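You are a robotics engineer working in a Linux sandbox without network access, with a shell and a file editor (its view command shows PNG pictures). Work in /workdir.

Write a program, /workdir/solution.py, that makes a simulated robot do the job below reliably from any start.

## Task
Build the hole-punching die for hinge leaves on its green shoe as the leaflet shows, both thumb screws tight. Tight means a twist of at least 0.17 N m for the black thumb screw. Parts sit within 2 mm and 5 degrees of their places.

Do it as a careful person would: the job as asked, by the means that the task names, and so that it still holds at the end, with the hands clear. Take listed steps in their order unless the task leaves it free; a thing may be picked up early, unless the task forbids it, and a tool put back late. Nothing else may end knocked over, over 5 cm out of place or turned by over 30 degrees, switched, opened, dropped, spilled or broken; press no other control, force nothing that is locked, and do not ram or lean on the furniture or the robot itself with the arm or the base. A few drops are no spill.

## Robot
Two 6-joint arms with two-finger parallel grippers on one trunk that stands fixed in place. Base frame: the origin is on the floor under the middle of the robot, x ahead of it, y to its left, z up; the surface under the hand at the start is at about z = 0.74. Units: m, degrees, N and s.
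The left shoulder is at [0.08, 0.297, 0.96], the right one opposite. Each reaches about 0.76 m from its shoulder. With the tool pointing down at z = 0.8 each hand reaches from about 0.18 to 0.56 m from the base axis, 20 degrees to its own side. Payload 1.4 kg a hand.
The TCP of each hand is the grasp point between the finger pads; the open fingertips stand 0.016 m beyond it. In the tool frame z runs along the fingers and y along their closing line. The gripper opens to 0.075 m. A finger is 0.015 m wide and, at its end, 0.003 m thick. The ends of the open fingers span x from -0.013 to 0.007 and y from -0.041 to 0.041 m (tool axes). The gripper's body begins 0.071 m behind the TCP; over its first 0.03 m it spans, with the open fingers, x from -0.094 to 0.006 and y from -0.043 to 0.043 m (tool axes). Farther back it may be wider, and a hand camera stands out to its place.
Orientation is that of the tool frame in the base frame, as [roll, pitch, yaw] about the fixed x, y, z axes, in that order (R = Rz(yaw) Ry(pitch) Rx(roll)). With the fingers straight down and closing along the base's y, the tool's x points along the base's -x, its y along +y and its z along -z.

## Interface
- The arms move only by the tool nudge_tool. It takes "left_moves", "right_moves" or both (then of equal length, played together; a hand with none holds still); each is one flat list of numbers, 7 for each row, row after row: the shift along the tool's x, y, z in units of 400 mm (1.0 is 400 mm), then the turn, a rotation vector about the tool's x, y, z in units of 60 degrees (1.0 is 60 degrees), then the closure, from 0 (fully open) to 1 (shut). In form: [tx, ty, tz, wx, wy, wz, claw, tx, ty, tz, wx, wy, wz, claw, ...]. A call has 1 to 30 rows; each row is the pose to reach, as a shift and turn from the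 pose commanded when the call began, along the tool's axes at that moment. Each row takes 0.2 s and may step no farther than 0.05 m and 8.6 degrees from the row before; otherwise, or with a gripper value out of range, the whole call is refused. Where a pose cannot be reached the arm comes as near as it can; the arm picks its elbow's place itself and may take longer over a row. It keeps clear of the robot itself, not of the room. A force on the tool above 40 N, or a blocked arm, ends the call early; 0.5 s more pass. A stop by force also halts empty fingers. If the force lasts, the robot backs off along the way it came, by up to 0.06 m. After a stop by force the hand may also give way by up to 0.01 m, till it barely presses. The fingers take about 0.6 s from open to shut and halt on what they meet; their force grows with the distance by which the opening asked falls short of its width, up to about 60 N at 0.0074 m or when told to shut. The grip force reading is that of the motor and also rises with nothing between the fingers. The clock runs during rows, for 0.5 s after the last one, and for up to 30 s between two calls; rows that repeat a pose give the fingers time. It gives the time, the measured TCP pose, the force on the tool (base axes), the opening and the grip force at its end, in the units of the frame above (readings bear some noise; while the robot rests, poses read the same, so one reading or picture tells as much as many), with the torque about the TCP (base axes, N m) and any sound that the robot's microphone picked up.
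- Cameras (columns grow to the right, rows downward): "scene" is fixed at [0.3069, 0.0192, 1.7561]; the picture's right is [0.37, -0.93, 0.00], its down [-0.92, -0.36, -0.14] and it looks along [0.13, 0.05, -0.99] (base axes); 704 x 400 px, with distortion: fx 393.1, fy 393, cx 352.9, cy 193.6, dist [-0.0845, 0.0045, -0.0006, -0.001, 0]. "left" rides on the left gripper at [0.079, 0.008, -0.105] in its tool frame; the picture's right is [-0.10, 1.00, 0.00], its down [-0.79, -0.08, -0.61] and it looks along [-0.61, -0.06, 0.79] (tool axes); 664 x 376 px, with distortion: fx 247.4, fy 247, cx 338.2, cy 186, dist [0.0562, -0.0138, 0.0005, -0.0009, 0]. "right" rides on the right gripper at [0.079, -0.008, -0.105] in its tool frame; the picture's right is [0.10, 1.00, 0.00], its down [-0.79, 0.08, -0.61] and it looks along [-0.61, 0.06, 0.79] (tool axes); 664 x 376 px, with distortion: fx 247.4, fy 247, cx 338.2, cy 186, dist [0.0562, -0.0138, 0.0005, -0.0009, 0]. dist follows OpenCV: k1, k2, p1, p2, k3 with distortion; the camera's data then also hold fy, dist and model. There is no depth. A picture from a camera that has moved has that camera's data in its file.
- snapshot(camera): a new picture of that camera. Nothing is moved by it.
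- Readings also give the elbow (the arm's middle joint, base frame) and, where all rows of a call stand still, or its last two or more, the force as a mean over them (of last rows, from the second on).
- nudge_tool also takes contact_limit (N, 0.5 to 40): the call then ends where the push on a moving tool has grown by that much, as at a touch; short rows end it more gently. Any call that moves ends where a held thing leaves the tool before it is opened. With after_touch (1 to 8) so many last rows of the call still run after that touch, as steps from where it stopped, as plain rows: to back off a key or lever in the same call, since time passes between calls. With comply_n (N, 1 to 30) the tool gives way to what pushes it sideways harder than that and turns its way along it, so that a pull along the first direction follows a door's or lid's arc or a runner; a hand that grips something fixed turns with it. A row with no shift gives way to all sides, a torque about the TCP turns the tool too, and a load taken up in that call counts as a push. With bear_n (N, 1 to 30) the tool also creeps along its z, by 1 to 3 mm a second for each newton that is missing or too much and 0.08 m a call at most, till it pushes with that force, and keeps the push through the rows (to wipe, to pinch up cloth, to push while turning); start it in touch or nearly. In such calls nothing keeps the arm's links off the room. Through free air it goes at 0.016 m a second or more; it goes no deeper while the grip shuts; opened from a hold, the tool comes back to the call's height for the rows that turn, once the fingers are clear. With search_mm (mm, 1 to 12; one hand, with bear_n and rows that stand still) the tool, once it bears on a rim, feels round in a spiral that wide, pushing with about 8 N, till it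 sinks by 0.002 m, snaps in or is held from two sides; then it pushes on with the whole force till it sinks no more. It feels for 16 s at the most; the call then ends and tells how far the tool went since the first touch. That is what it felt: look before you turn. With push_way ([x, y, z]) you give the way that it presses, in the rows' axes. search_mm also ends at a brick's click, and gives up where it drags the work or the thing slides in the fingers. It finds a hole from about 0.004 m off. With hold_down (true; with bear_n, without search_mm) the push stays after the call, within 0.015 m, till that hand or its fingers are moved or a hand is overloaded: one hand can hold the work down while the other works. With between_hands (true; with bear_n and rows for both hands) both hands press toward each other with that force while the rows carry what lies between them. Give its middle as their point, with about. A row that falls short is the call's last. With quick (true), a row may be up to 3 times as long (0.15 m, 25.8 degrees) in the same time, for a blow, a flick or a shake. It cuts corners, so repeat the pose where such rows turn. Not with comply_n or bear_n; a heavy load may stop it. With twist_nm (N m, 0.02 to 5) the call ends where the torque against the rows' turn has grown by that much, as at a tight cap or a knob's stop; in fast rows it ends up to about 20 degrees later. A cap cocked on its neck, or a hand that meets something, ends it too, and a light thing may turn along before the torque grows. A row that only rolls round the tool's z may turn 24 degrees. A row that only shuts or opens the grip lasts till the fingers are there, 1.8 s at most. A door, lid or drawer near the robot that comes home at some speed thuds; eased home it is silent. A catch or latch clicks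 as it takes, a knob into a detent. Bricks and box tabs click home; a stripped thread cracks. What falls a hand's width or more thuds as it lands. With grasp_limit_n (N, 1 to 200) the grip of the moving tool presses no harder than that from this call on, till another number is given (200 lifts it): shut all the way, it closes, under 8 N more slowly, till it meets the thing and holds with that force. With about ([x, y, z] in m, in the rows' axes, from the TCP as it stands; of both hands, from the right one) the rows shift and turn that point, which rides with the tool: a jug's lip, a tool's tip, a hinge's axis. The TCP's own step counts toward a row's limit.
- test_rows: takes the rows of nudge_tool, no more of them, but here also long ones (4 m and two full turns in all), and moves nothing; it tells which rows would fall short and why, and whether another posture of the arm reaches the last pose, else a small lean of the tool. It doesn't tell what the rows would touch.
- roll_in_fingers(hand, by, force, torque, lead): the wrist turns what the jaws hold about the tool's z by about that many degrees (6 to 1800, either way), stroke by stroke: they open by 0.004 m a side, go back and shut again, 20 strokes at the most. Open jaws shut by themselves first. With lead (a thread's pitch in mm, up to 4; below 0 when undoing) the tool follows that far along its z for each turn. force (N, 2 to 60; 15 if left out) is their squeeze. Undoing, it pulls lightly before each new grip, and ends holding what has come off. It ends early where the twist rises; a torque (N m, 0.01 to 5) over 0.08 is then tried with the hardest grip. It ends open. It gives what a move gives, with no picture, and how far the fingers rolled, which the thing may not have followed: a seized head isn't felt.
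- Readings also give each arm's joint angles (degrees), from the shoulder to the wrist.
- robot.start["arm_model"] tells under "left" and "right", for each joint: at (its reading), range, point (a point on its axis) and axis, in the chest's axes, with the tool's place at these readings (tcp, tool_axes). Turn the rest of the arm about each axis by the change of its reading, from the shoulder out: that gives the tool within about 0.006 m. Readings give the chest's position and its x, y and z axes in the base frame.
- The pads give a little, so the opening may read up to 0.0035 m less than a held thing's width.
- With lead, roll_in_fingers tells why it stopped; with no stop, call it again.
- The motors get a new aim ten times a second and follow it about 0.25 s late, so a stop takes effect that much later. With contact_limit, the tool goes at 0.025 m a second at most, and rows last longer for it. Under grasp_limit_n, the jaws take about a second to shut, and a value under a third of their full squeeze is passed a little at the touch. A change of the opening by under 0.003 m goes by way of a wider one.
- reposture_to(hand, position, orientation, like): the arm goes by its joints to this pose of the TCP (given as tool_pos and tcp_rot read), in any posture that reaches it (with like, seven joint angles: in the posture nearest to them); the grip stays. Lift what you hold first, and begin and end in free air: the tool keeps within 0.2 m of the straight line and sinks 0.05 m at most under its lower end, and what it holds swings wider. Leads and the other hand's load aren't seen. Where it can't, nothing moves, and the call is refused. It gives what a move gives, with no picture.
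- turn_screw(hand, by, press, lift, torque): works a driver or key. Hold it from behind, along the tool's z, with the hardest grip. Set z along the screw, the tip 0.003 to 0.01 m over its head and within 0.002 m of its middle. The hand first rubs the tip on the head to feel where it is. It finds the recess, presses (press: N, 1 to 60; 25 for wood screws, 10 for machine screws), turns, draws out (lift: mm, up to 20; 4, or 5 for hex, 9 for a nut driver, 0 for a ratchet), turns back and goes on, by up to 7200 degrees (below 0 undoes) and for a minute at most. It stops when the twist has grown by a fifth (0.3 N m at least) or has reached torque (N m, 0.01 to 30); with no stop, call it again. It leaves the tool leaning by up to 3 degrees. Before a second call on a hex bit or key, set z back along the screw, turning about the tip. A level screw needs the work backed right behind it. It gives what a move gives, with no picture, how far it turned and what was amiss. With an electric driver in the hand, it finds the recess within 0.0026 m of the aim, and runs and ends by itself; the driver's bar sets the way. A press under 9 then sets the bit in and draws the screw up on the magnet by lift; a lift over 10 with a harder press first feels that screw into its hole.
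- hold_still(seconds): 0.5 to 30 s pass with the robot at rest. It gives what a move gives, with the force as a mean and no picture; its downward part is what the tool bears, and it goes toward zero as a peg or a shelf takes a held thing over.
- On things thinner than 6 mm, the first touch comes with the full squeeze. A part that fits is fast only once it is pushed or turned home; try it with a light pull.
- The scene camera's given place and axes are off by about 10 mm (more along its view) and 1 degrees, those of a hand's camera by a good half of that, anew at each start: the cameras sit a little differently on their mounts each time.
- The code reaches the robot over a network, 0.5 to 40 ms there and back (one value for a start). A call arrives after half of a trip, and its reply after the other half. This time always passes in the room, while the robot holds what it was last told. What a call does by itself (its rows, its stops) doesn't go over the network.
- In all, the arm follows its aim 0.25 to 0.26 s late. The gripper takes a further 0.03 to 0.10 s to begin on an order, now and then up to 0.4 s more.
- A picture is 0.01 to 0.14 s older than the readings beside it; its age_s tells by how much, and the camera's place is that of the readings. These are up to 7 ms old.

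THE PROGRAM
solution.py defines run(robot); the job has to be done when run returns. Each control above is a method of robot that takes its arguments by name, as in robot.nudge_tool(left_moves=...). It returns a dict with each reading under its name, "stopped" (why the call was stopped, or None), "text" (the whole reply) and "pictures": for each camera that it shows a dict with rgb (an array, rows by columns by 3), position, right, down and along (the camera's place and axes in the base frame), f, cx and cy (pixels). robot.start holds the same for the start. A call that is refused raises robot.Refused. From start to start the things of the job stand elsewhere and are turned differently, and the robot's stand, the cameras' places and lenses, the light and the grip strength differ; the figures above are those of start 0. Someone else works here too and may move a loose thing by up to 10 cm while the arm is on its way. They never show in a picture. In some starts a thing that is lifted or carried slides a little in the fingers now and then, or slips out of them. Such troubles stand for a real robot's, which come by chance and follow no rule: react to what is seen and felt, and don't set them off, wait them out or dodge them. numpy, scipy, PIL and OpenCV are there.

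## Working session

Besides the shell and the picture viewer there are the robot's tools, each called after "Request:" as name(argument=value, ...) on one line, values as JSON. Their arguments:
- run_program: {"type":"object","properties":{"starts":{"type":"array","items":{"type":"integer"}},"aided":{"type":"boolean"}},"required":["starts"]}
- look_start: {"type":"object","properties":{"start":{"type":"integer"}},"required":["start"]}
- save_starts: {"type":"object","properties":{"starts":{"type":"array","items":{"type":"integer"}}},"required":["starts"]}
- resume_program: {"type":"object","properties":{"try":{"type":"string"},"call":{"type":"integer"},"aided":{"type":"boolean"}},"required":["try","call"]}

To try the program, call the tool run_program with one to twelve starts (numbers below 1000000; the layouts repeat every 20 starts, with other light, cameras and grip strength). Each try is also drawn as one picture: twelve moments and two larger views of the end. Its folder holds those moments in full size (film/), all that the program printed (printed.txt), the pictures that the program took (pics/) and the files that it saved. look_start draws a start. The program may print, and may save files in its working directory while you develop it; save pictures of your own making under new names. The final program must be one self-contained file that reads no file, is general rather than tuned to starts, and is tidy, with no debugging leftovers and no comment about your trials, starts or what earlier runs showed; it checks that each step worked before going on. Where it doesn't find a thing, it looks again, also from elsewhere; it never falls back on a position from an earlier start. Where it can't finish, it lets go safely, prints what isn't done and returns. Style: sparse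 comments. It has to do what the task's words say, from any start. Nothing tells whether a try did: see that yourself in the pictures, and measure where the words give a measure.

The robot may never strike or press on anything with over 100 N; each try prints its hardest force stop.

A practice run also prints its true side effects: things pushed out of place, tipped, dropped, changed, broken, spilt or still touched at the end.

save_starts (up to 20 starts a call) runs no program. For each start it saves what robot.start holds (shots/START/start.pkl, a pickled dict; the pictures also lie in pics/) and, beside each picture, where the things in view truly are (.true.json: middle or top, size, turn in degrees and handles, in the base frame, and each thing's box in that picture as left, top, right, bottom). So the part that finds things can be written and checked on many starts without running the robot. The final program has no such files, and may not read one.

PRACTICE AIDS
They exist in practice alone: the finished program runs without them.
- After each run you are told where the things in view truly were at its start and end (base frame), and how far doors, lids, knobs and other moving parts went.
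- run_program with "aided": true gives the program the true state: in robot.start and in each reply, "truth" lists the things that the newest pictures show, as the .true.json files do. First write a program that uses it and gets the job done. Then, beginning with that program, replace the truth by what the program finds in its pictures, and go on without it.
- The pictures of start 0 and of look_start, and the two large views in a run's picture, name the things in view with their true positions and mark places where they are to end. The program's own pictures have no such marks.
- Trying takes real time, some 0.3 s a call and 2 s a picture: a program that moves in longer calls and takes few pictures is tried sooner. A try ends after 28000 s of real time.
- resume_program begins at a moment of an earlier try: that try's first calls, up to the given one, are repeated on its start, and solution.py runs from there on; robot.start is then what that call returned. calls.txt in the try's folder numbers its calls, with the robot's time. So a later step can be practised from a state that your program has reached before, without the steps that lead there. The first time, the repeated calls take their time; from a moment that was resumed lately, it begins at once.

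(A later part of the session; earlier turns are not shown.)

```bash
cd /workdir; sed -n 1,390p src/f_job.py
```

```text
# ---------------------------------------------------------------- the job

# Kind, its places along the shoe (mm), the height of its foot there (mm), and the kind that guides it in.
STEPS = [('dowel', (46, -46), -17, 'shoe'), ('die plate', (0,), 0, 'dowel'), ('bush', (0, 26, -26), 0, 'die plate'),
         ('pillar', (72, -72), -17, 'shoe'), ('spring', (72, -72), 0, 'pillar'), ('punch plate', (0,), 46, 'pillar'),
         ('punch', (0, 26, -26), 23.3, 'punch plate'), ('top plate', (0,), 56, 'pillar'), ('screw', (46, -46), 56, 'top plate')]
# Poses of the left hand (point, heading, tilt); the right hand's are their mirror images.
PARK = ((.27, .40, .98), 10, 0)
SURVEY = [((.27, .37, .95), 5, -12), ((.46, .38, .93), 0, 0), ((.41, .20, .95), 40, 0), ((.45, .12, .93), -20, 0),
          ((.36, .22, .95), -60, 0), ((.30, .10, .95), -20, -12)]
PATCHES = corners((.66, .27, .47), (.42, .21, 0, -.21, -.42), (TABLE,))
LIKED_SPOTS = [(.36, 0), (.4, .18), (.4, -.18), (.3, .32), (.3, -.32)]
SEEN = .3
HOP = 10
SCREW_HOME = 51 * MM
TIGHT = .28


def mirrored(arm, pose, shift=0):
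    point, heading, tilt = pose
    return (np.array(point) + shift) * [1, arm.side, 1], tool_axes(heading * arm.side, tilt)


def hover_of(body):
    return .02 if body.shape.round else .028


class Place:
    """Where a part can rest: on a point of a base, to which it sinks from the top of its guides."""

    def __init__(self, base, point, turn=EYE, guides=()):
        self.base, self.point, self.turn, self.guides = base, np.array(point), turn, guides

    def home(self):
        return self.base.point(*self.point), self.base.R @ self.turn

    def tops(self):
        p = self.home()[0]
        return np.array([g.point(z=g.shape.height) if g.shape.round else g.point(*self.point[:2], g.shape.height)
                         for g in self.guides] or [p])

    def entry(self):
        tops = self.tops()
        if len(tops) == 2:
            return np.r_[tops[:, :2].mean(0), tops[:, 2].max()], yawed(wrap(bearing(tops[0] - tops[1]) - 90, 180))
        return tops[0], self.home()[1]

    def station(self, body):
        p, R = self.home()
        return Station(body, p, R, self.entry()[0][2] - p[2] + hover_of(body), False, bool(self.guides))

    def admit(self, body):
        """Counts a part as seated if it is seen to be home."""
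        miss = body.p - self.home()[0]
        if norm(miss[:2]) < 3 * MM + .02 * self.point[2] and miss[2] < 2 * MM:
            body.tie(self.base, self.point, [1.2, 1.2, .3 + max(-miss[2] / MM - 2, 0)], 1)
            body.seat = self
        return body.seat is self

    def offset(self, body):
        """Shift and yaw of a part from the entry."""
        (p, R, _), (top, turn) = body.pose(), self.entry()
        return np.r_[(p - top)[:2], wrap(bearing(R[:, 0]) - bearing(turn[:, 0]), 180) * DEG * (not body.shape.round)]


def table_stands(body, turns):
    """Clear spots of the table, well within reach, for a part that is turned in each of these ways."""
    shape, shoe = body.shape, body.world.all('shoe')[0]
    relief = Relief(body.world.lying(but=body))
    spots = corners(np.arange(.26, .6, .02), np.arange(-.36, .37, .02), (TABLE,))
    spine = np.outer(np.linspace(-.5, .5, 9), EYE[1]) * (0 if shape.round else shape.length)
    margin = .025 + (shape.reach if shape.round else shape.width / 2)
    places = []
    for R in turns:
        free = spots[relief.height(spots[:, None] + spine @ R.T, margin).max(1) < TABLE + MM]
        for k in sorted({norm(free[:, :2] - liked, axis=1).argmin() for liked in LIKED_SPOTS if len(free)}):
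            places.append(Place(shoe, (free[k] + shape.resting(R) - shoe.p) @ shoe.R, R))
    return places


def stands_for(body):
    """Places where a part can be put down for a while: on the tray, in the rack or on the table."""
    world, shape = body.world, body.shape
    relief = Relief(world.lying(but=body))
    rack, tray = (world.all(kind)[0] for kind in ('rack', 'tray'))
    if shape.round:
        places = [Place(rack, hole, guides=[rack]) for hole in holes_for(shape)]
        turns = [EYE] if shape.even and shape.radius > shape.height / 5 else []
        if lean(body.pose()[1][:, 2]) > 30 or body.holder:
            turns += list(yawed(np.arange(0, 180 if shape.even else 360, 45)) @ turned(1, shape.lying))
    else:
        places, turns = [Place(tray, (x * MM, 0, 0)) for x in range(-80, 81, 20)], yawed([0, 45, 90, 135])
    free = [s for s in places if relief.height(placed(shape.lines[:, :3], *s.home()), .012).max() < s.base.p[2] + 3 * MM]
    return free + table_stands(body, turns)


class Hunt:
    """Guesses at how far a hole lies from where it is seen (shift and yaw). Each miss rules some of them out."""

    def __init__(self, random, span):
        self.span = span
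        self.guesses = random.normal(size=(300, 3)) * [.7 * MM, .7 * MM, .4 * DEG * (span > 0)]
        self.weights = np.ones(300)
        self.aim = np.zeros(3)

    def distance(self, a, b):
        d = abs(a - b)
        return np.hypot(d[..., 0] + self.span * d[..., 2], d[..., 1])

    def chance(self, offset):
        return np.exp(-(self.distance(offset[..., None, :], self.guesses) / MM) ** 3)

    def missed(self, offset):
        self.weights *= 1 - .8 * self.chance(offset)
        self.aim = self.guesses[(self.chance(self.guesses) @ self.weights).argmax()]


def carrying(body, p, R, like):
    """The tool pose near the orientation like that brings the held body to a pose."""
    if body.shape.round:
        turn = rot(swing(like @ body.R[:, 2], R[:, 2])) @ like
    else:
        turn = R @ yawed(180 * ((like @ body.R)[:, 1] @ R[:, 1] < 0)) @ body.R.T
    return p - turn @ body.p, turn


class Job:
    def __init__(self, robot):
        self.robot, self.world = robot, World()
        self.arms = [Arm(robot, self.world, name) for name in ('left', 'right')]
        self.grasps = {kind: (Grasps.of_round if SHAPES[kind].round else Grasps.of_plate)(SHAPES[kind]) for kind, *_ in STEPS}
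        self.shoe = None
        self.traces = []
        self.setbacks, self.patience = 0, 40

    def other(self, arm):
        return self.arms[arm is self.arms[0]]

    # Going about

    def relief(self, floor=.04):
        return Relief(self.world.lying(), floor=TABLE + floor)

    def regain(self, arm):
        """Lifts an arm whose commanded pose is not known, and gives it a known one."""
        if arm.adrift:
            p, R, _ = arm.tool()
            top = raised(arm, self.relief(), p, R)
            if top[2] > p[2] + .005:
                arm.follow(arm.line((top, R, .015)), 0)
            arm.reposture(arm.rest(arm.state.q))

    def route(self, arm, p, R):
        relief, (p0, R0, _) = self.relief(), arm.tool()
        start, goal = (raised(arm, relief, p0, R0), R0), (raised(arm, relief, p, R), R)
        return arm.line((*start, .02)) + crossing(arm, relief, start, goal) + arm.line((p, R, .02), state=arm.joints_for(*goal))

    def gap(self, arm, path):
        other = self.other(arm)
        return gap_between(spheres_along(arm, path), spheres_along(other, [other.state.q])).min()

    def travel(self, arm, p, R, onward=()):
        """Takes a hand over the things to a pose, with the other arm out of its way there and onward."""
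        self.regain(arm)
        path = self.route(arm, p, R)
        if self.gap(arm, path + list(onward)) < ARM_GAP:
            self.park(self.other(arm))
        arm.follow(path, 2)

    def park(self, arm):
        self.regain(arm)
        arm.follow(self.route(arm, *mirrored(arm, PARK)), 0)

    def rise(self, arm):
        p, R, _ = arm.tool()
        arm.follow(arm.line((raised(arm, self.relief(), p, R), R, .012)), 2)

    def lower(self, arm, p, R):
        """Brings a hand straight down to a pose, anew while it ends too far off."""
        trim = np.zeros(6)
        for slack in np.array([0, 0, .3, .6, 1, 1.5]) * MM:
            trim = trim + .5 * arm.follow(arm.approach(p, R), 2, trim).clip(-.6, .6)
            miss = arm.tool()[0] - p
            dev('print', '   lower', miss / MM)  # DEV
            if norm(miss[:2]) < 2 * MM + slack and -2 * MM - slack < miss[2] < 1.2 * MM + slack:
                return
        self.rise(arm)
        raise Trouble('the hand does not get down to the part')

    # Seeing

    def look(self, arms, focus=None):
        """Takes in a picture from each of these hands. Returns the best share seen of the focus, which is fitted last."""
        views = [arm.look() for arm in arms]
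        for view in views:
            self.world.fit([view], [b for b in self.world.bodies if b is not focus])
        if focus:
            self.world.fit(views, [focus])
        dev('views', views, focus)  # DEV
        return max(view.shares.get(focus, 0) for view in views)

    def sweep(self, shift):
        """Pictures of the whole table from both hands."""
        views = []
        for arm in self.arms:
            own = []
            for pose in SURVEY:
                arm.follow(between([arm.state.q, arm.joints_for(*mirrored(arm, pose, shift)).q], 6.5), 2)
                own.append(arm.look())
            arm.follow(between([arm.state.q, arm.joints_for(*mirrored(arm, PARK)).q], 6.5), 0)
            arm.calibrate_mount(own)
            views += own
        return sorted(views, key=lambda view: -colour_match('shoe', view.image.values()[:int(view.gripper_row):4, ::4]).sum())

    def survey(self):
        for arm in self.arms:
            arm.reposture(arm.joints_for(*mirrored(arm, PARK)).q)
        for shift in ((0, 0, 0), (-.03, .04, .03), (-.01, -.03, .05)):
            views = self.sweep(np.array(shift))
            if self.find_fixture('shoe', views, np.arange(-30, 31, 6)):
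                yaw = bearing(self.world.all('shoe')[0].R[:, 0])
                if all([self.find_fixture(kind, views, yaws) for kind, yaws in
                        (('rack', [yaw]), ('tray', [yaw]), ('leaflet', np.arange(-28, 29, 4)))]):
                    break
        else:
            raise Trouble('the shoe, the rack, the tray and the leaflet are not all to be seen')
        self.shoe = self.world.all('shoe')[0]
        self.find_parts(Search(self.world, views))
        self.seek()

    def find_fixture(self, kind, views, yaws):
        """The shoe, which sets the frame, is first sought in single views, as the arms' errors are not yet known."""
        first = kind == 'shoe'
        for chosen in [[view] for view in views[:3]] if first else [views]:
            found = [] if self.world.all(kind) else Search(self.world, chosen).fixture(kind, yaws)
            dev('print', kind, [f[0] for f in found[:2]])  # DEV
            if found and found[0][0] > .15:
                p, R = found[0][2:]
                clearness = lambda view: Search(self.world, [view]).edges(kind, p[None], R[None], 4)[0]
                ordered = chosen + [v for v in views if v not in chosen] if first else sorted(views, key=clearness)[::-1]
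                self.world.add(kind, p, R, *(([25, 25, .01], [.01, .01, 3]) if first else ([3.5, 3.5, .3], [.3, .3, .5])))
                self.refit(ordered)
        return bool(self.world.all(kind))

    def refit(self, views):
        for view in views:
            view.arm.wander(np.full(6, 10.))
            self.world.fit([view], self.world.bodies)
        for arm in self.arms:
            arm.wander(np.full(6, 10.))

    def missing(self):
        return [kind for kind, places, *_ in STEPS for _ in places[len(self.world.all(kind)):]]

    def find_parts(self, search):
        """Adds the missing parts that a search finds. A faint find is left for a closer look."""
        known = len(self.world.bodies)
        search.parts(self.missing())
        if len(self.world.bodies) > known:
            self.refit(search.views)
        for body in self.world.bodies[known:]:
            share = max(view.shares.get(body, 0) for view in search.views)
            dev('print', ' found', body, body.score, sorted(view.shares.get(body, 0) for view in search.views)[-3:])  # DEV
            if share > .48:
                self.settle(body)
            elif (share > SEEN or len(search.views) > 4) and not self.world.doubted(body.kind, body.p):
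                self.lose(body)
            else:
                self.world.doubt(body)
        dev('views', search.views, None)  # DEV

    def seek(self, kind=None):
        """Looks from nearby for the missing parts, or for one of a kind: where any was lost, then all over the table."""
        patches = list(PATCHES)
        for _ in range(2 * len(PATCHES)):
            if not any(kind in (k, None) for k in self.missing()) or not (self.traces or patches):
                break
            middle, count = (self.traces.pop(0), 4) if self.traces else (patches.pop(0), 2)
            dev('print', 'SEEK', self.missing(), middle)  # DEV
            views = self.peer(middle, count)
            self.world.all('rack')[0].loosen([1, 1, 0], 0)
            self.refit(views)
            self.find_parts(Search(self.world, views, middle, (.14, .15)))
        self.traces.clear()

    def peer(self, target, count):
        """Pictures of a patch from several sides."""
        options = [(arm, *option) for arm in self.arms for option in zip(*vantages(arm, self.relief(.08), target, 55, .26)[:4])]
        ways = np.array([unit(eye - target) for *_, eye, _ in options])
        cost = np.array([cost + 2 * (1 - in_sight(self.world, eye, target[None] + .02 * UP, [])) if cost < 5 else cost + 2
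                         for *_, eye, cost in options])
        views = []
        for _ in range(min(3 * count, len(options))):
            k = cost.argmin()
            arm, p, R = options[k][:3]
            cost += 4 * np.exp(8 * (ways @ ways[k] - 1))
            if len(views) < count and arm.allows([arm.joints_for(p, R).q]):
                self.travel(arm, p, R)
                views.append(arm.look())
        return views

    def settle(self, body):
        """Takes in that a round part stands in the rack, or stands or lies on what is under it."""
        shape = body.shape
        if not shape.round:
            return
        for rack in self.world.all('rack'):
            for hole in holes_for(shape):
                if lean(body.R[:, 2]) < 20 and norm((rack.point(*hole) - body.p) * [1, 1, .3]) < 6 * MM:
                    body.loosen([.5, .5, 8], .5)
                    return body.tie(rack, hole, [.8, .8, .2], 4)
        middle = body.point(*shape.centre)
        floor = Relief([b for b in self.world.lying() if not b.shape.round], middle, (.02, .02), MM).height(middle)
        for angle in (0, shape.lying, 180):
            height = floor + (turned(1, angle) @ shape.centre + shape.resting(turned(1, angle)))[2]
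            if abs(lean(body.R[:, 2]) - angle) < (16 if angle % 180 else 9) and abs(middle[2] - height) < 4 * MM:
                body.loosen([.5, .5, 2], 2)
                body.rest_at(height, angle)

    def watch(self, worker, targets, path):
        """Brings the other hand to where its camera sees the work from the side. Tells whether there is such a place."""
        arm, target = self.other(worker), targets.mean(0)
        self.regain(arm)
        p, R, eyes, cost, centres = vantages(arm, self.relief(), target, 30, .15)
        own, now = worker.camera()[0] - target, arm.camera()
        across = lambda eye: 3 * (unit(eye - target) @ unit(own)) ** 2
        hands = worker.solids(State(path[-1], worker.state.lag, worker.state.opening, np.zeros(3)))
        sight = lambda eye: in_sight(self.world, eye, targets, hands, [worker.held])
        C = (target - now[0]) @ now[1]
        if (norm(C) < .27 and abs(C[0]) < .8 * C[2] and -.6 < C[1] / C[2] < 0 and across(now[0]) < 1.3
                and self.gap(worker, path) > ARM_GAP and sight(now[0]) > .6 and not self.setbacks):
            return True
        cost = self.shaken(cost + across(eyes) + NO_WAY * (gap_between(centres, spheres_along(worker, path)) < ARM_GAP + .01))
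        best = [k for k in np.argsort(cost)[:30] if cost[k] < NO_WAY]
        for k in sorted(best, key=lambda k: cost[k] + 6 * (1 - sight(eyes[k])))[:6]:
            try:
                route = self.route(arm, p[k], R[k])
            except Trouble:
                continue
            if self.gap(arm, route) > ARM_GAP and arm.allows(route[-1:]):
                arm.follow(route, 2)
                return True
        return False

    # Taking

    def take(self, body, arm, grasp):
        """Picks up a part with the tool at the given pose in the part's frame."""
        pose = lambda: (body.point(*grasp[0]), body.R @ grasp[1])
        p, R = pose()
        opening = Station(body, body.p, body.R, 0, True).opening(p, R)
        arm.set_opening(opening)
        self.travel(arm, raised(arm, self.relief(), p, R), R, [arm.joints_for(p, R).q])
        body.loosen([1.5, 1.5, .1], [.1, .1, 1])
        if self.look([arm], body) < SEEN:
            raise self.lose(body)
        self.lower(arm, *pose())
        self.look([arm], body)
        arm.grip(0, GRIP if body.shape.round else 60)
        dev('print', '   grip', arm.state.opening / MM)  # DEV
        if not arm.spans(body):
            arm.grip(max(opening, arm.state.opening + 6 * MM))
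            self.rise(arm)
            raise self.lose(body)
        body.pass_to(arm)
        arm.held, body.misses = body, 0
        body.centre_in_hand()
        self.rise(arm)
        self.sight_load(arm, [arm], 1, 3)

    def lose(self, body):
        self.traces.append(body.point(*body.shape.centre) * [1, 1, 0] + (TABLE + .01) * UP)
        self.world.doubt(body)
        return Trouble(f'the {body.kind} is not where it should be')

    def check_load(self, arm):
        body = arm.held
        if not arm.spans(body):
            body.pass_to(None)
            arm.held = None
            raise self.lose(body)

    # Putting

    def sight_load(self, arm, eyes, shift, turn):
        """Finds how the part lies in the fingers, allowing for more and more of a slide."""
        self.check_load(arm)
        for scale in (1, 3):
```

```bash
cd /workdir; sed -n 390,760p src/f_job.py
```

```text
        for scale in (1, 3):
            arm.held.loosen([shift * scale, .1, shift * scale], [.2, turn * scale, .2])
            if self.look(eyes, arm.held) > SEEN + .1:
                return

    def put(self, arm, place):
        """Sets the held part into a place and lets go. Returns the hands that see it."""
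        body = arm.held
        for _ in range(2):
            like = self.attitude(arm, place)
            top, turn = place.entry()
            hover = carrying(body, top + hover_of(body) * UP, turn, like)
            onward = [arm.joints_for(*pose).q for pose in (hover, carrying(body, *place.home(), like))]
            self.travel(arm, *hover, onward)
            ring = circle(0, 0, 0, .008, 6)[:, :3] + 2 * MM * UP
            eyes = [arm] + [self.other(arm)] * self.watch(arm, (place.tops()[:, None] + ring).reshape(-1, 3), onward[::-1])
            self.sight_load(arm, eyes, 2, 4)
            p, R = carrying(body, *place.home(), like)
            if norm(p - arm.tool(State(onward[1], arm.state.lag, 0, arm.weight()))[0]) < 5 * MM:
                break
        if place.guides:
            self.insert(arm, place, like, eyes)
        else:
            arm.bear(arm.approach(*carrying(body, top - 2.5 * MM * UP, turn, like)))
            arm.ease()
        self.check_load(arm)
        self.let_go(arm)
        return eyes

    def insert(self, arm, place, like, eyes):
        """Lowers the held part onto its guides again and again till it goes in, and pushes it home."""
        body, tops = arm.held, place.tops()
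        hunt, strays = Hunt(self.world.random, norm(tops[0] - tops[-1]) / 2), 0
        for _ in range(16):
            (top, turn), aim = place.entry(), hunt.aim + arm.trim * [1, 1, not body.shape.round]
            pose = lambda p, up: carrying(body, p + aim * [1, 1, 0] + up * UP, rot(aim * UP) @ turn, like)
            depth = lambda: top[2] - body.point()[2]
            arm.bear(arm.approach(*pose(top, -2.5 * MM)))
            landed, blocked = place.offset(body), depth() < -3 * MM
            dev('print', '   landed', landed / [MM, MM, DEG], depth() / MM, 'aim', hunt.aim / [MM, MM, DEG], 'trim', arm.trim / [MM, MM, DEG])  # DEV
            if not blocked:
                arm.learn_trim(hunt.aim - landed)
            if blocked or hunt.distance(landed, hunt.aim) > 4 * MM:
                strays += 1
                if strays > 3:
                    break
            elif hunt.distance(landed, hunt.aim) > 1.8 * MM and depth() < 3.5 * MM:
                continue
            else:
                arm.press(4 if body.shape.round else 2.5)
                dev('print', '   pressed', place.offset(body) / [MM, MM, DEG], depth() / MM, arm.felt)  # DEV
                if depth() > 3.5 * MM:
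                    home = place.home()[0]
                    arm.bear(arm.line((*pose(home, -3 * MM), 5 * MM)), 1.5)
                    arm.press(7)
                    dev('print', '   pushed', (body.point() - home) / MM, arm.felt)  # DEV
                    if depth() > max(.75 * (top - home)[2], (top - home)[2] - 4 * MM):
                        return arm.ease()
            arm.ease()
            self.stir()
            self.sight_load(arm, eyes, .5, 1.5)
            dev('print', '   seen', place.offset(body) / [MM, MM, DEG], depth() / MM)  # DEV
            hunt.missed(place.offset(body))
        self.rise(arm)
        raise Trouble(f'the {body.kind} does not go in')

    def stir(self, scale=1):
        """Allows for the play of the parts that are in, which grows with their height."""
        for body in self.world.bodies:
            if body.seat:
                play = scale * (.15 + 10 * max(body.seat.point[2], 0))
                turn = scale * np.array([.4, .4, 0] if body.shape.round else [.1, .1, .3])
                body.loosen([play, play, .1], turn)
                body.tie(self.shoe, body.seat.point, [4 * play, 4 * play, 9], 2 * scale)

    def let_go(self, arm):
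        body = arm.held
        opening = Station(body, *body.pose()[:2], 0, False).opening(*arm.tool()[:2])
        body.pass_to(None)
        arm.held = None
        arm.grip(opening)
        self.rise(arm)

    def seat(self, arm, place):
        body = arm.held
        eyes = self.put(arm, place)
        if not body.shape.round and body.R[:, 1] @ self.shoe.R[:, 1] < 0:
            body.R = body.R @ yawed(180)
        self.stir()
        body.loosen(4, 4)
        body.tie(place.base, place.point, [1.2, 1.2, 2], 1.5)
        share = self.look(eyes, body)
        dev('print', '   left at', (body.p - place.home()[0]) / MM, lean(body.R[:, 2]))  # DEV
        if share < SEEN:
            raise self.lose(body)
        if not place.admit(body):
            raise Trouble(f'the {body.kind} is not home')

    def has_dropped_in(self, kind, place):
        """Looks whether a part that was lost near its place sits in it after all."""
        home = place.home()
        if kind not in self.missing() or not any(norm((trace - home[0])[:2]) < .04 for trace in self.traces):
            return False
        views = self.peer(home[0] + SHAPES[kind].height * UP, 3)
        self.stir()
        self.refit(views)
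        body = self.world.add(kind, *place.home(), [1.5, 1.5, 2.5], 1.5)
        self.refit(views)
        dev('print', 'DROPPED IN?', body, [view.shares.get(body, 0) for view in views])  # DEV
        dev('views', views, None)  # DEV
        if sum(view.shares.get(body, 0) > .45 for view in views) < 2 or not place.admit(body):
            self.world.bodies.remove(body)
        return body.seat is not None

    def put_down(self, arm, place):
        body = arm.held
        eyes = self.put(arm, place)
        body.loosen(2, 3)
        if self.look(eyes, body) < SEEN:
            raise self.lose(body)
        self.settle(body)

    # Tightening

    def swing_about(self, screw):
        """The hand, its grasp of a screw, and the spins through which it can turn it clockwise."""
        grasps, home = self.grasps['screw'], self.shoe.point(*screw.seat.point[:2], SCREW_HOME)
        cost = self.shaken(Station(screw, home, EYE, .02, True).costs(grasps)) + grasps.cost[:, None]
        options = []
        for span in (12, 9, 6, 3):
            worst = np.max([np.roll(cost, -k, 2) for k in range(span + 1)], 0)
            options += [(worst.flat[k] + 60 / span, span, *np.unravel_index(k, worst.shape)) for k in np.argsort(worst, None)[:5]]
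        for cost, span, a, i, j in sorted(options):
            arm, spins = self.arms[a], np.linspace(j + span, j, 2 * span + 1) * 10
            grasp = [(turn @ grasps.p[i], turn @ grasps.R[i]) for turn in yawed(spins)]
            self.regain(arm)
            if cost < NO_WAY and arm.allows([arm.joints_for(home + p, R).q for p, R in grasp[::span]]):
                dev('print', 'SWING', a, cost, span, lean(-grasps.R[i][:, 2]))  # DEV
                return arm, grasp
        raise Trouble('the hands find no way to turn the screw')

    def tighten(self, screw):
        """Turns a screw stroke by stroke till the fingers slip on it at a twist that is high enough."""
        arm, grasp = self.swing_about(screw)
        poses = lambda: [(np.r_[screw.seat.home()[0][:2], screw.p[2]] + p, R, .05) for p, R in grasp]
        opening, (p, R, _) = screw.shape.width + 14 * MM, poses()[0]
        arm.set_opening(opening)
        self.travel(arm, p + .02 * UP, R, arm.line(*poses())[::4])
        self.sight_screw(arm, screw)
        self.lower(arm, *poses()[0][:2])
        arm.bear(arm.line(*poses()[1:]))
        idle, twists = arm.twist, []
        for _ in range(480 // len(grasp)):
            arm.follow(arm.line(*poses()[::-1]), 2)
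            self.sight_screw(arm, screw)
            arm.grip(0, min(32 + 10 * sum(t > .4 * TIGHT for t in twists[:-1]), 60))
            if not arm.spans(screw):
                arm.grip(opening)
                raise Trouble('the fingers missed the screw')
            arm.bear(arm.line(*poses()[1:]), 3)
            twists.append(arm.twist - idle)
            dev('print', '   stroke', (screw.p - self.shoe.p) @ self.shoe.R / MM, twists[-1], arm.felt)  # DEV
            arm.ease()
            arm.grip(opening)
            if len(twists) > 1 and min(twists[-2:]) > TIGHT:
                break
        self.rise(arm)
        self.sight_screw(arm, screw)
        screw.tight = min(twists[-2:]) > TIGHT and screw.p[2] - self.shoe.p[2] < SCREW_HOME + 2 * MM
        if not screw.tight:
            raise Trouble('the screw does not come tight')

    def sight_screw(self, arm, screw):
        for scale in (1, 3):
            self.stir(scale)
            screw.loosen([0, 0, .6 * scale], 0)
            if self.look([arm], screw) > SEEN:
                return
        self.rise(arm)
        raise self.lose(screw)

    # Planning

    def shaken(self, cost):
        """After setbacks, chance has a say, so that another way is tried."""
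        return cost + self.world.random.random(cost.shape) * min(self.setbacks, 3) * 1.5

    def attitude(self, arm, place):
        """The best orientation of the tool for leaving the held part at a place."""
        grasps = Grasps.in_hand(arm.held)
        cost = self.shaken(place.station(arm.held).costs(grasps)[self.arms.index(arm), 0])
        p, R = (x[0] for x in grasps.at(*place.home()))
        for k in np.argsort(cost)[:12]:
            if cost[k] < NO_WAY and arm.allows([arm.joints_for(p[k], R[k]).q]):
                return R[k]
        raise Trouble(f'the hand finds no way to put the {arm.held.kind} down')

    def leaving(self, body, place, grasps, wanted=True):
        """Cost by arm and grasp of leaving a part at a place."""
        return place.station(body).costs(grasps, wanted).min(2) + grasps.cost

    def ways_on(self, body, seat, wanted=False):
        """Each stand with the cost by arm and grasp of leaving the part there, and of what then remains to do."""
        grasps = self.grasps[body.kind]
        onward = self.leaving(body, seat, grasps) if seat else np.where(grasps.cost < 8, 0, NO_WAY)[None]
        wanted = wanted | (onward.min(0) < min(onward.min() + 12, NO_WAY))
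        ways = [(stand, self.leaving(body, stand, grasps, wanted)) for stand in stands_for(body)]
        return [(stand, cost, (cost + onward).min() + HOP) for stand, cost in ways]

    def fetch(self, bodies, seat):
        """Takes up the part that is easiest to bring to the seat, by way of a stand if need be. Returns the hand or None."""
        grasps = self.grasps[bodies[0].kind]
        taking = np.array([Station(body, body.p, body.R, .03, True).costs(grasps) for body in bodies])
        onward = np.array([self.leaving(body, seat, grasps) if seat else np.full(taking.shape[1:3], NO_WAY) for body in bodies])
        cost = taking + onward[..., None]
        for k, body in enumerate(bodies):
            if taking[k].min() + HOP + 6 < min(cost.min(), NO_WAY):
                for _, there, remaining in self.ways_on(body, seat, taking[k].min((0, 2)) < NO_WAY):
                    cost[k] = np.minimum(cost[k], taking[k] + there[..., None] + remaining)
        cost += self.shaken(np.zeros((len(bodies), 2, 1, cost.shape[3]))) + self.shaken(np.zeros((cost.shape[2], 1))) / 2
        for _ in range(30):
            k, a, i, j = np.unravel_index(cost.argmin(), cost.shape)
            if cost.min() >= NO_WAY:
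                break
            body, arm, grasp = bodies[k], self.arms[a], (grasps.spins[j] @ grasps.p[i], grasps.spins[j] @ grasps.R[i])
            self.regain(arm)
            if arm.allows([arm.joints_for(body.point(*grasp[0]), body.R @ grasp[1]).q]):
                dev('print', 'TAKE', body, 'arm', a, 'cost', cost.min(), taking[k, a, i, j], 'tilt', lean(-(body.R @ grasp[1])[:, 2]))  # DEV
                self.take(body, arm, grasp)
                return arm
            cost[k, a, abs(grasps.R - grasps.R[i]).max((1, 2)) < .01, j] = NO_WAY
        return None

    def deliver(self, arm, seat):
        """Brings the held part to the seat, or to a stand from which that is easier."""
        body, grasps, a = arm.held, Grasps.in_hand(arm.held), self.arms.index(arm)
        best = self.leaving(body, seat, grasps)[a, 0] + 8 * body.misses if seat else NO_WAY, seat
        if best[0] > HOP + 6:
            for stand, _, remaining in self.ways_on(body, seat):
                if remaining < best[0]:
                    cost = self.shaken(self.leaving(body, stand, grasps))[a, 0] + remaining
                    best = min(best, (cost, stand), key=lambda way: way[0])
        dev('print', ' PUT cost', best[0], best[1] is seat or best[1].home()[0], body)  # DEV
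        if best[0] < NO_WAY and body.misses < 5:
            (self.seat if best[1] is seat else self.put_down)(arm, best[1])
        elif body.misses:
            self.drop_off(arm)
        else:
            self.rise(arm)
            self.sight_load(arm, [arm], 3, 8)
            raise Trouble(f'there is no place for the {body.kind} as it is held')

    def drop_off(self, arm):
        """Lowers the held part onto a clear spot of the table, however it hangs in the fingers."""
        body, points = arm.held, outer_points(arm)
        relief = Relief(self.world.lying())
        spots = corners(np.arange(.26, .5, .02), arm.side * np.arange(0, .37, .02), (TABLE,)).repeat(7, 0)
        R = tool_axes(np.resize(np.arange(-90, 91, 30), len(spots)), 0)
        p = spots - placed(points, 0 * spots, R)[..., 2].min(1, keepdims=True) * UP
        k = (depth_in(relief, placed(points, p, R), .02) * 1000 + posture_cost(arm, p, R, .03)).argmin()
        p, R = p[k] + depth_in(relief, placed(points, p[k], R[k]), 0) * UP, R[k]
        self.travel(arm, p + .025 * UP, R)
        arm.bear(arm.approach(p - 3 * MM * UP, R))
        arm.ease()
        self.let_go(arm)
        self.lose(body)

    def loose(self, kind=None):
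        return [b for b in self.world.lying() if kind in (b.kind, None) and b.kind not in FIXTURES and not b.seat]

    def clear(self, bodies):
        """Moves aside what hems in these parts or, if there are none, the plate that may cover one."""
        if bodies:
            gap = lambda other: min(solid.distance((b.point(*b.shape.centre) - other.p) @ other.R) for b in bodies for solid in other.shape.solids)
            hindering = sorted([b for b in self.loose() if b not in bodies and gap(b) < .05], key=gap)
        else:
            hindering = [b for b in self.loose() if not b.shape.round and lean(b.R[:, 2]) > 1]
        for body in hindering if self.setbacks or not bodies else ():
            spot = body.p.copy()
            arm = self.fetch([body], None)
            if arm:
                self.traces.append(spot)
                return self.deliver(arm, None)
        for body in bodies:
            self.review(body)
        self.setbacks += 3 * (not bodies)
        raise Trouble('it cannot be reached' if bodies else 'it is not to be seen')

    def review(self, body):
        """Looks at a part anew from nearby."""
        views = self.peer(body.point(*body.shape.centre), 3)
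        body.loosen(2, 3)
        self.refit(views)
        dev('views', views, None)  # DEV
        if max(view.shares.get(body, 0) for view in views) > .48:
            self.settle(body)
        else:
            self.lose(body)

    def advance(self):
        """Does the next move of the job."""
        if not self.open_seats():
            return self.tighten(next(b for b in self.world.all('screw') if not b.tight))
        kind, y, height, guide = self.open_seats()[0]
        guides = [g for g in self.world.all(guide) if not (SHAPES[kind].round and g.shape.round) or g.seat.point[1] == y * MM]
        seat = Place(self.shoe, np.array([0, y, height]) * MM, guides=guides)
        for arm in self.arms:
            if arm.held:
                self.check_load(arm)
                self.regain(arm)
                return self.deliver(arm, seat if arm.held.kind == kind else None)
        if self.has_dropped_in(kind, seat):
            return self.traces.clear()
        if self.traces or not self.loose(kind):
            self.seek(kind)
        bodies = self.loose(kind)
        in_the_way = [b for b in bodies if b.point(*b.shape.centre)[2] > SHOE_TOP and (abs(b.p - self.shoe.p)[:2] < [.04, .098]).all()]
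        if not bodies or not self.fetch(in_the_way or bodies, seat):
            self.clear(in_the_way or bodies)

    def open_seats(self):
        """The kinds, heights, guides and places of the parts that are not yet in, in the leaflet's order."""
        filled = {(b.kind, round(b.seat.point[1] / MM)) for b in self.world.bodies if b.seat}
        return [(kind, y, height, guide) for kind, places, height, guide in STEPS for y in places if (kind, y) not in filled]

    def undone(self):
        slack = [f'tightening the screw at {b.seat.point[1] / MM:.0f} mm' for b in self.world.all('screw') if b.seat and not b.tight]
        return [f'the {kind} at {y} mm' for kind, y, *_ in self.open_seats()] + slack

    def build(self):
        self.survey()
        dev('checkpoint', self, 'survey')  # DEV
        while self.undone():
            before, self.setbacks = self.undone(), 0
            for _ in range(24):
                try:
                    self.advance()
                except (Trouble, self.robot.Refused) as trouble:
                    dev('print', 'TROUBLE', trouble)  # DEV
                    self.setbacks += 1
                    self.patience -= 1
                    for arm in self.arms:
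                        if arm.held:
                            arm.held.misses += 1
                    if self.setbacks > 9 or not self.patience:
                        raise Trouble(str(trouble))
                if self.undone() != before:
                    dev('checkpoint', self, before[0][4:].replace('tening the ', ''))  # DEV
                    break
            else:
                raise Trouble('moving it about does not help')

    def retire(self):
        """Puts down what is still held, and takes the hands away."""
        for arm in self.arms:
            for step in (lambda: arm.held and self.deliver(arm, None), lambda: arm.held and self.drop_off(arm), lambda: self.park(arm)):
                try:
                    step()
                except (Trouble, self.robot.Refused) as trouble:
                    print(f'The {arm.name} hand: {trouble}.')


def run(robot):
    job = Job(robot)
    try:
        job.build()
        print('The die is built and both screws are tight.')
    except (Trouble, robot.Refused) as trouble:
        print(f'Stopped: {trouble}. Not done: {", ".join(job.undone())}.')
    job.retire()
```

```bash
cd /workdir; cat lib/dbg.py; cat lib/final.py lib/build.py lib/ed.py; cat w/s.sh; ls runs | tail -30; nproc; free -g
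```

```text
import os; os.environ['OMP_NUM_THREADS']='1'; os.environ['OPENBLAS_NUM_THREADS']='1'
import pickle,time,numpy as np,cv2,build
cv2.setNumThreads(1)
M=build.load()
from main import *
np.set_printoptions(precision=3,suppress=True,linewidth=170)
NAMES={'guide pillar':'pillar','dowel':'dowel','red die spring':'spring','black die plate':'die plate','gold die bush':'bush','hole punch':'punch','silver punch plate':'punch plate','blue top plate':'top plate','black thumb screw':'screw'}
def grid(ims,n,name='/workdir/w/a.png',s=1):
    ims=[np.ascontiguousarray(i) for i in ims]
    ims=[np.dstack([i]*3) if i.ndim==2 else i for i in ims]
    h=max(i.shape[0] for i in ims); w=max(i.shape[1] for i in ims)
    ims=[np.pad(i,((0,h-i.shape[0]),(0,w-i.shape[1]),(0,0))) for i in ims]
    while len(ims)%n: ims.append(np.zeros_like(ims[0]))
    g=np.vstack([np.hstack(ims[i:i+n]) for i in range(0,len(ims),n)])
    if s!=1: g=cv2.resize(g,None,fx=s,fy=s,interpolation=cv2.INTER_CUBIC if s>1 else cv2.INTER_AREA)
    cv2.imwrite(name,g[...,::-1])
def overlay(v,s=2,at=None,half=(80,60),dots=True,gain=1):
    im=cv2.resize(np.clip(v.rgb*float(gain),0,255).astype(np.uint8),None,fx=s,fy=s,interpolation=cv2.INTER_CUBIC)
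    for o in getattr(v,'outlines',[]) if dots else []:
        v0=(v.p,v.R); 
        for u in (o.uv+o.shift@o.twist+.5)*s-.5: cv2.circle(im,(int(u[0]*16),int(u[1]*16)),10,(255,0,255) if o.fit>.2 else (255,255,0),-1,cv2.LINE_AA,4)
    if at is not None:
        u=(v.project(at) if len(at)==3 else np.array(at)); u=np.clip(u,half,v.size-half).astype(int)
        im=im[(u[1]-half[1])*s:(u[1]+half[1])*s,(u[0]-half[0])*s:(u[0]+half[0])*s]
    return im
class Log:
    def __init__(s,robot):
        s.r=robot; s.log=[('start',{},robot.start)]; s.start=robot.start; s.Refused=robot.Refused; s.truth=robot.start.get('truth')
    def __getattr__(s,n):
        if n.startswith('__'): raise AttributeError(n)
        def f(**k):
            r=getattr(s.r,n)(**k); s.log.append((n,k,r)); s.truth=r.get('truth') or s.truth; return r
        return f
    def note(s,**k): s.log.append(('note',k,{}))
    def save(s): pickle.dump(s.log,open('log.pkl','wb'))
def seed(world,truth):
    pil=min([t['centre'] for t in truth if t['name']=='guide pillar'],key=lambda c:c[1]); sh=np.array([pil[0]-.03,pil[1]-.295,.762])
    shoe=world.add('shoe',sh,EYE,.01,.01)
    world.add('rack',sh+[-.02,.28,0],EYE,3,.3); world.add('tray',sh+[-.055,-.26,-.004],EYE,4,.3)
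    for t in truth:
        k=NAMES.get(t['name'])
        if not k or t['tilt']>3: continue
        R=yawed(t['yaw']+90) if 'plate' in k else EYE
        world.add(k,np.array(t['centre'])-UP*SHAPES[k].height/2,R,.5,[.2,.2,.6] if t['tilt']==0 else 2)
    return shoe
import hashlib,traceback
Log.__getstate__=lambda s:{}
def key(r): return hashlib.md5(repr((round(r['t'],1),r['left_joint angles'],r['right_joint angles'])).encode()).hexdigest()[:10]
def checkpoint(robot,obj,label=''):
    r=robot.hold_still(seconds=.5); n=sum(x[0] not in('note','start') for x in robot.log)+getattr(robot,'base',0)
    pickle.dump((n,obj),open(f'ck_{n}.pkl','wb')); print(f'[checkpoint {label}: call {n} t={r["t"]} cpu={time.process_time():.0f}]')
def restore(robot):
    robot.base=0
    if robot.start['t']==0: return None
    f='/workdir/runs/%s/ck_%s.pkl'%tuple(open('/workdir/resume.txt').read().split())
    robot.base,obj=pickle.load(open(f,'rb')); w=obj if isinstance(obj,World) else obj.world
    for a in w.arms: a.robot=robot; q=a.state.q; a.read(robot.start); print('resume diff',a.state.q-q)
    if hasattr(obj,'robot'): obj.robot=robot
    for b in w.bodies: b.shape=SHAPES[b.kind]
    return obj
def keep(robot,v,tag=''):
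    robot.note(view=dict(tag=tag,rgb=v.rgb,p=v.p,R=v.R,focal=v.focal,centre=v.centre,dist=v.dist,side=v.arm.name,tool=v.arm.tool(v.state)[:2],
        bodies=[(b.kind,)+b.pose()[:2] for b in v.arm.world.bodies],dots=[(o.body.kind,o.fit,o.uv+o.shift@o.twist) for o in getattr(v,'outlines',[])]))
def kept(run):
    out=[]
    for n,k,r in pickle.load(open(f'/workdir/runs/{run}/log.pkl','rb')):
        if n=='note' and 'view' in k:
            v=View.__new__(View); v.__dict__.update(k['view']); v.size=np.array(v.rgb.shape[1::-1]); v.cache={}; out.append(v)
    return out
def show(v,s=2,at=None,half=(80,60),dots=True,gain=1):
    im=cv2.resize(np.clip(v.rgb*float(gain),0,255).astype(np.uint8),None,fx=s,fy=s,interpolation=cv2.INTER_CUBIC)
    for k,f,uv in v.dots if dots else []:
        for u in (uv+.5)*s-.5: cv2.circle(im,(int(u[0]*16),int(u[1]*16)),9,(255,0,255) if f>.2 else (255,255,0),-1,cv2.LINE_AA,4)
    if at is not None:
        u=(v.project(np.array(at)) if len(at)==3 else np.array(at)); u=np.clip(u,half,v.size-half).astype(int)
        im=np.ascontiguousarray(im[(u[1]-half[1])*s:(u[1]+half[1])*s,(u[0]-half[0])*s:(u[0]+half[0])*s])
    cv2.putText(im,v.tag,(3,14),0,.45,(255,255,0),1,cv2.LINE_AA)
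    return im

class Quiet:
    """send prints to out.txt so that the tool reply stays short"""
    def __enter__(s):
        import sys; s.old=sys.stdout; sys.stdout=open('out.txt','w',buffering=1)
    def __exit__(s,*a):
        import sys; sys.stdout.close(); sys.stdout=s.old

def replay_survey(run):
    log=pickle.load(open(f'/workdir/runs/{run}/log.pkl','rb'))
    class Rb: start=log[0][2]
    w=World(); A={n:Arm(Rb,w,n) for n in ('left','right')}; V={n:[] for n in A}
    for n,k,r in log[1:]:
        if n=='nudge_tool':
            for s in A:
                if s+'_moves' in k: A[s].read(r)
        if n=='snapshot' and k['camera'] in A and len(V[k['camera']])<6: V[k['camera']].append(View(r['pictures'][k['camera']],A[k['camera']]))
    T={}
    for n,k,r in log:
        for t in r.get('truth') or []: T[t['name'],tuple(np.round(t['centre'],2))]=t
    return w,V,list(T.values())
def dev(*a): pass
M.dev=dev

STATE={'robot':None,'last':''}
def fmt(x):
    if isinstance(x,Body):
        return inhand(x) if x.holder else '%s %s lean %.1f'%(x.kind,x.p.round(4),lean(x.R[:,2]))
    if isinstance(x,np.ndarray): return np.array2string(x,precision=3 if abs(x).max()<1 and abs(x).max()>.3 and len(x)==3 and x[2]>.7 else 1,floatmode='fixed',sign=' ')
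    if isinstance(x,(float,np.floating)): return '%.2f'%x
    if isinstance(x,list): return '['+' '.join(map(fmt,x))+']'
    return str(x)
def inhand(b):
    P=b.world.P[b.slot,b.slot]; return 'foot %s axis %s sd %s'%((b.p*1000).round(1),np.degrees(np.arctan2(-b.R[:2,2],-b.R[2,2])).round(1),np.sqrt(np.diag(P))[:3].round(4)*1000)
def now(robot): return next(r['t'] for n,k,r in robot.log[::-1] if 't' in r)
def dev(what,*a):
    robot=STATE['robot']
    if robot is None: return
    if what=='print':
        STATE['last']=' '.join(map(fmt,a)); print('%4.0f'%now(robot),STATE['last'])
    elif what=='views':
        for v in a[0]: keep(robot,v,'%d %s t%.0f'%(sum(n=='note' and 'view' in k for n,k,r in robot.log),v.arm.name[0],now(robot)))
        if a[1]: dev('print','   look',[v.shares.get(a[1],-1.) for v in a[0]],a[1])
    elif what=='checkpoint': checkpoint(robot,*a)
    else: robot.note(**{what:a})
M.dev=dev
def slim(r): return {k:v for k,v in r.items() if k!='pictures'}
Log.save=lambda s: pickle.dump([(n,k,slim(r)) for n,k,r in s.log],open('log.pkl','wb'))
def dev_run(robot,after=None):
    robot=Log(robot); STATE['robot']=robot
    with Quiet():
        try:
            job=restore(robot) or Job(robot)
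            (after or Job.build)(job)
        except Exception: traceback.print_exc(file=sys.stdout)
        print('END t=%.0f cpu=%.0f'%(now(robot),time.process_time()))
    robot.save()
import sys
def dev_run(robot):
    robot=Log(robot); STATE['robot']=robot; t0=time.time()
    with Quiet():
        try: M.run(robot)
        except Exception: traceback.print_exc(file=sys.stdout)
        print('END t=%.0f cpu=%.0f real=%.0f'%(now(robot),time.process_time(),time.time()-t0))
    robot.save()
def checkpoint(robot,obj,label=''):
    n=sum(x[0] not in('note','start') for x in robot.log)
    pickle.dump((n,obj),open(f'ck_{n}.pkl','wb')); print(f'[checkpoint {label}: call {n} t={now(robot)} cpu={time.process_time():.0f}]')

NUM={}
class Cap(BaseException): pass
class Log:
    def __init__(s,robot):
        s.r=robot; s.log=[('start',{},slim(robot.start))]; s.start=robot.start; s.Refused=robot.Refused; s.truth=robot.start.get('truth'); s.n=0; s.cap=CAP; s.shots=0
    def __getattr__(s,n):
        if n.startswith('__'): raise AttributeError(n)
        def f(**k):
            r=getattr(s.r,n)(**k); s.n+=1; s.log.append((n,k,slim(r))); s.truth=r.get('truth') or s.truth
            for c,p in (r.get('pictures') or {}).items(): NUM[id(p['rgb'])]=s.shots; s.log[-1][2]['shot']=s.shots; s.log[-1][2]['lens']={k:v for k,v in p.items() if k!='rgb'}; s.shots+=1
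            if r.get('t',0)>s.cap: s.cap=1e9; raise Cap()
            return r
        return f
    def note(s,**k): s.log.append(('note',k,{}))
    def save(s): pickle.dump(s.log,open('log.pkl','wb'))
    def __getstate__(s): return {}
CAP=2600
def keep(robot,v,tag=''):
    robot.note(view=dict(tag=tag,call=NUM.get(id(v.rgb)),p=v.p,R=v.R,focal=v.focal,centre=v.centre,dist=v.dist,side=v.arm.name,tool=v.arm.tool(v.state)[:2],
        bodies=[(b.kind,)+b.pose()[:2] for b in v.arm.world.bodies],dots=[(o.body.kind,o.fit,(o.uv+o.shift@o.twist).astype(np.float32)) for o in getattr(v,'outlines',[])]))
class Kept(View):
    @property
    def rgb(s): return s.__dict__['rgb'] if 'rgb' in s.__dict__ else cv2.imread('/workdir/runs/%s/pics/%03d_%s.png'%(s.run,s.call,s.side))[...,::-1].copy()
def kept(run):
    out=[]
    for n,k,r in pickle.load(open(f'/workdir/runs/{run}/log.pkl','rb')):
        if n=='note' and 'view' in k:
            v=Kept.__new__(Kept); v.__dict__.update(k['view']); v.run=run; v.size=np.array([664,376]); v.cache={}; out.append(v)
    return out
def checkpoint(robot,obj,label=''):
    g,obj.grasps=obj.grasps,None
    pickle.dump((robot.n,obj),open(f'ck_{robot.n}.pkl','wb')); obj.grasps=g; print(f'[checkpoint {label}: call {robot.n} t={now(robot)} cpu={time.process_time():.0f}]')
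def verdict(robot,first):
    pil=min([t['centre'] for t in first if t['name']=='guide pillar'],key=lambda c:c[1]); sh=np.array([pil[0]-.03,pil[1]-.295,.762]); o=[]
    for t in robot.snapshot(camera='scene').get('truth') or []:
        k=NAMES.get(t['name'],t['name']); c=(np.array(t['centre'])-sh)/MM
        st=[s for s in STEPS if s[0]==k]
        if st: c-=[0,min(st[0][1],key=lambda y:abs(y-c[1])),(51 if k=='screw' else st[0][2])+SHAPES[k].height/2/MM]
        o.append('%s(%.0f,%.0f,%.0f%s)'%(k[:2]+'P'*('plate' in k),*c,',t%d'%t['tilt'] if t['tilt']>1 else ''))
    print('TRUTH',' '.join(o).replace('-0','0'))
def dev_run(robot,main=None):
    import resource
    robot=Log(robot); STATE['robot']=robot; t0=time.time(); first=robot.truth
    with Quiet():
        try: (main or M.run)(robot)
        except Cap: print('Stopped: CAP')
        except Exception: traceback.print_exc(file=sys.stdout)
        if first: verdict(robot,first)
        print('END t=%.0f cpu=%.0f real=%.0f mem=%.0f'%(now(robot),time.process_time(),time.time()-t0,resource.getrusage(0).ru_maxrss/1e3))
    robot.save()
import functools,glob
@functools.lru_cache(64)
def picfiles(run): return [f for f in sorted(glob.glob(f'/workdir/runs/{run}/pics/*.png'),key=lambda f:int(os.path.basename(f).split('_')[0])) if not os.path.basename(f).startswith('000')]
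def picture(run,k): return cv2.imread(picfiles(run)[k])[...,::-1].copy()
Kept.rgb=property(lambda s:s.__dict__['rgb'] if 'rgb' in s.__dict__ else picture(s.run,s.call))
import sys; sys.path.insert(0,'/workdir/lib'); import build,re
t=''.join(l for l in build.text().splitlines(True) if not l.rstrip().endswith('# DEV'))
assert 'dev(' not in t; compile(t,'solution.py','exec'); open('/workdir/w/final.py','w').write(t); print(len(t.splitlines()),'lines')
import glob,os
def text(): return ''.join(open(f).read() for f in sorted(glob.glob('/workdir/src/[a-z]_*.py')))
def load():
    import types,sys
    m=types.ModuleType('main'); sys.modules['main']=m
    for f in sorted(glob.glob('/workdir/src/[a-z]_*.py')): exec(compile(open(f).read(),f,'exec'),m.__dict__)
    return m
import re
def sub(f,a,b,n=1):
    f='/workdir/src/'+f; s=open(f).read(); assert s.count(a)>=1,(f,a); assert n==0 or s.count(a)==1,('many',a); open(f,'w').write(s.replace(a,b))
def redef(f,name,text,cls=None):
    """replace the def/class `name` (method if cls given) by text; text='' deletes"""
    f='/workdir/src/'+f; L=open(f).read().split('\n'); ind='    ' if cls else ''
    start=next(i for i,l in enumerate(L) if re.match(r'class %s\b'%cls,l)) if cls else 0
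    i=next(i for i in range(start,len(L)) if re.match(ind+r'(def|class) %s\b'%name,L[i]))
    j=i+1
    while j<len(L) and (not L[j].strip() or L[j].startswith(ind+' ')): j+=1
    k=j
    while not L[k-1].strip(): k-=1
    new=text.strip('\n').split('\n') if text else []
    open(f,'w').write('\n'.join(L[:i]+new+(L[k:] if text else L[j:])))
#!/bin/bash
# short summary of a run
for r in "$@"; do echo "== $r"; awk '/landed/{n++} /lower/{m++} /TAKE/{c=c" "$(NF-3)} /SEEK/{s++} /TROUBLE|Error|^END|Stopped|hand:|^TRUTH|DROPPED/{printf "\n  !%s\n", substr($0,1,150)} /checkpoint/{gsub(/:/,"",$0); printf "%s%s[L%d G%d%s%s] ", $2, ($3=="plate"?"P":""), n, m, c, (s?" S"s:""); n=0; m=0; c=""; s=0}' /workdir/runs/$r/out.txt | grep -v '^$'; done
026_start4
026_start5
026_start7
027_start4
027_start5
027_start7
028_start40
028_start41
028_start43
028_start44
028_start46
028_start47
028_start51
028_start52
028_start53
028_start57
028_start58
028_start59
029_start40
029_start41
029_start43
029_start44
029_start46
029_start47
029_start51
029_start52
029_start53
029_start57
029_start58
029_start59
2
               total        used        free      shared  buff/cache   available
Mem:               3           0           3           0           0           3
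Swap:              0           0           0
```

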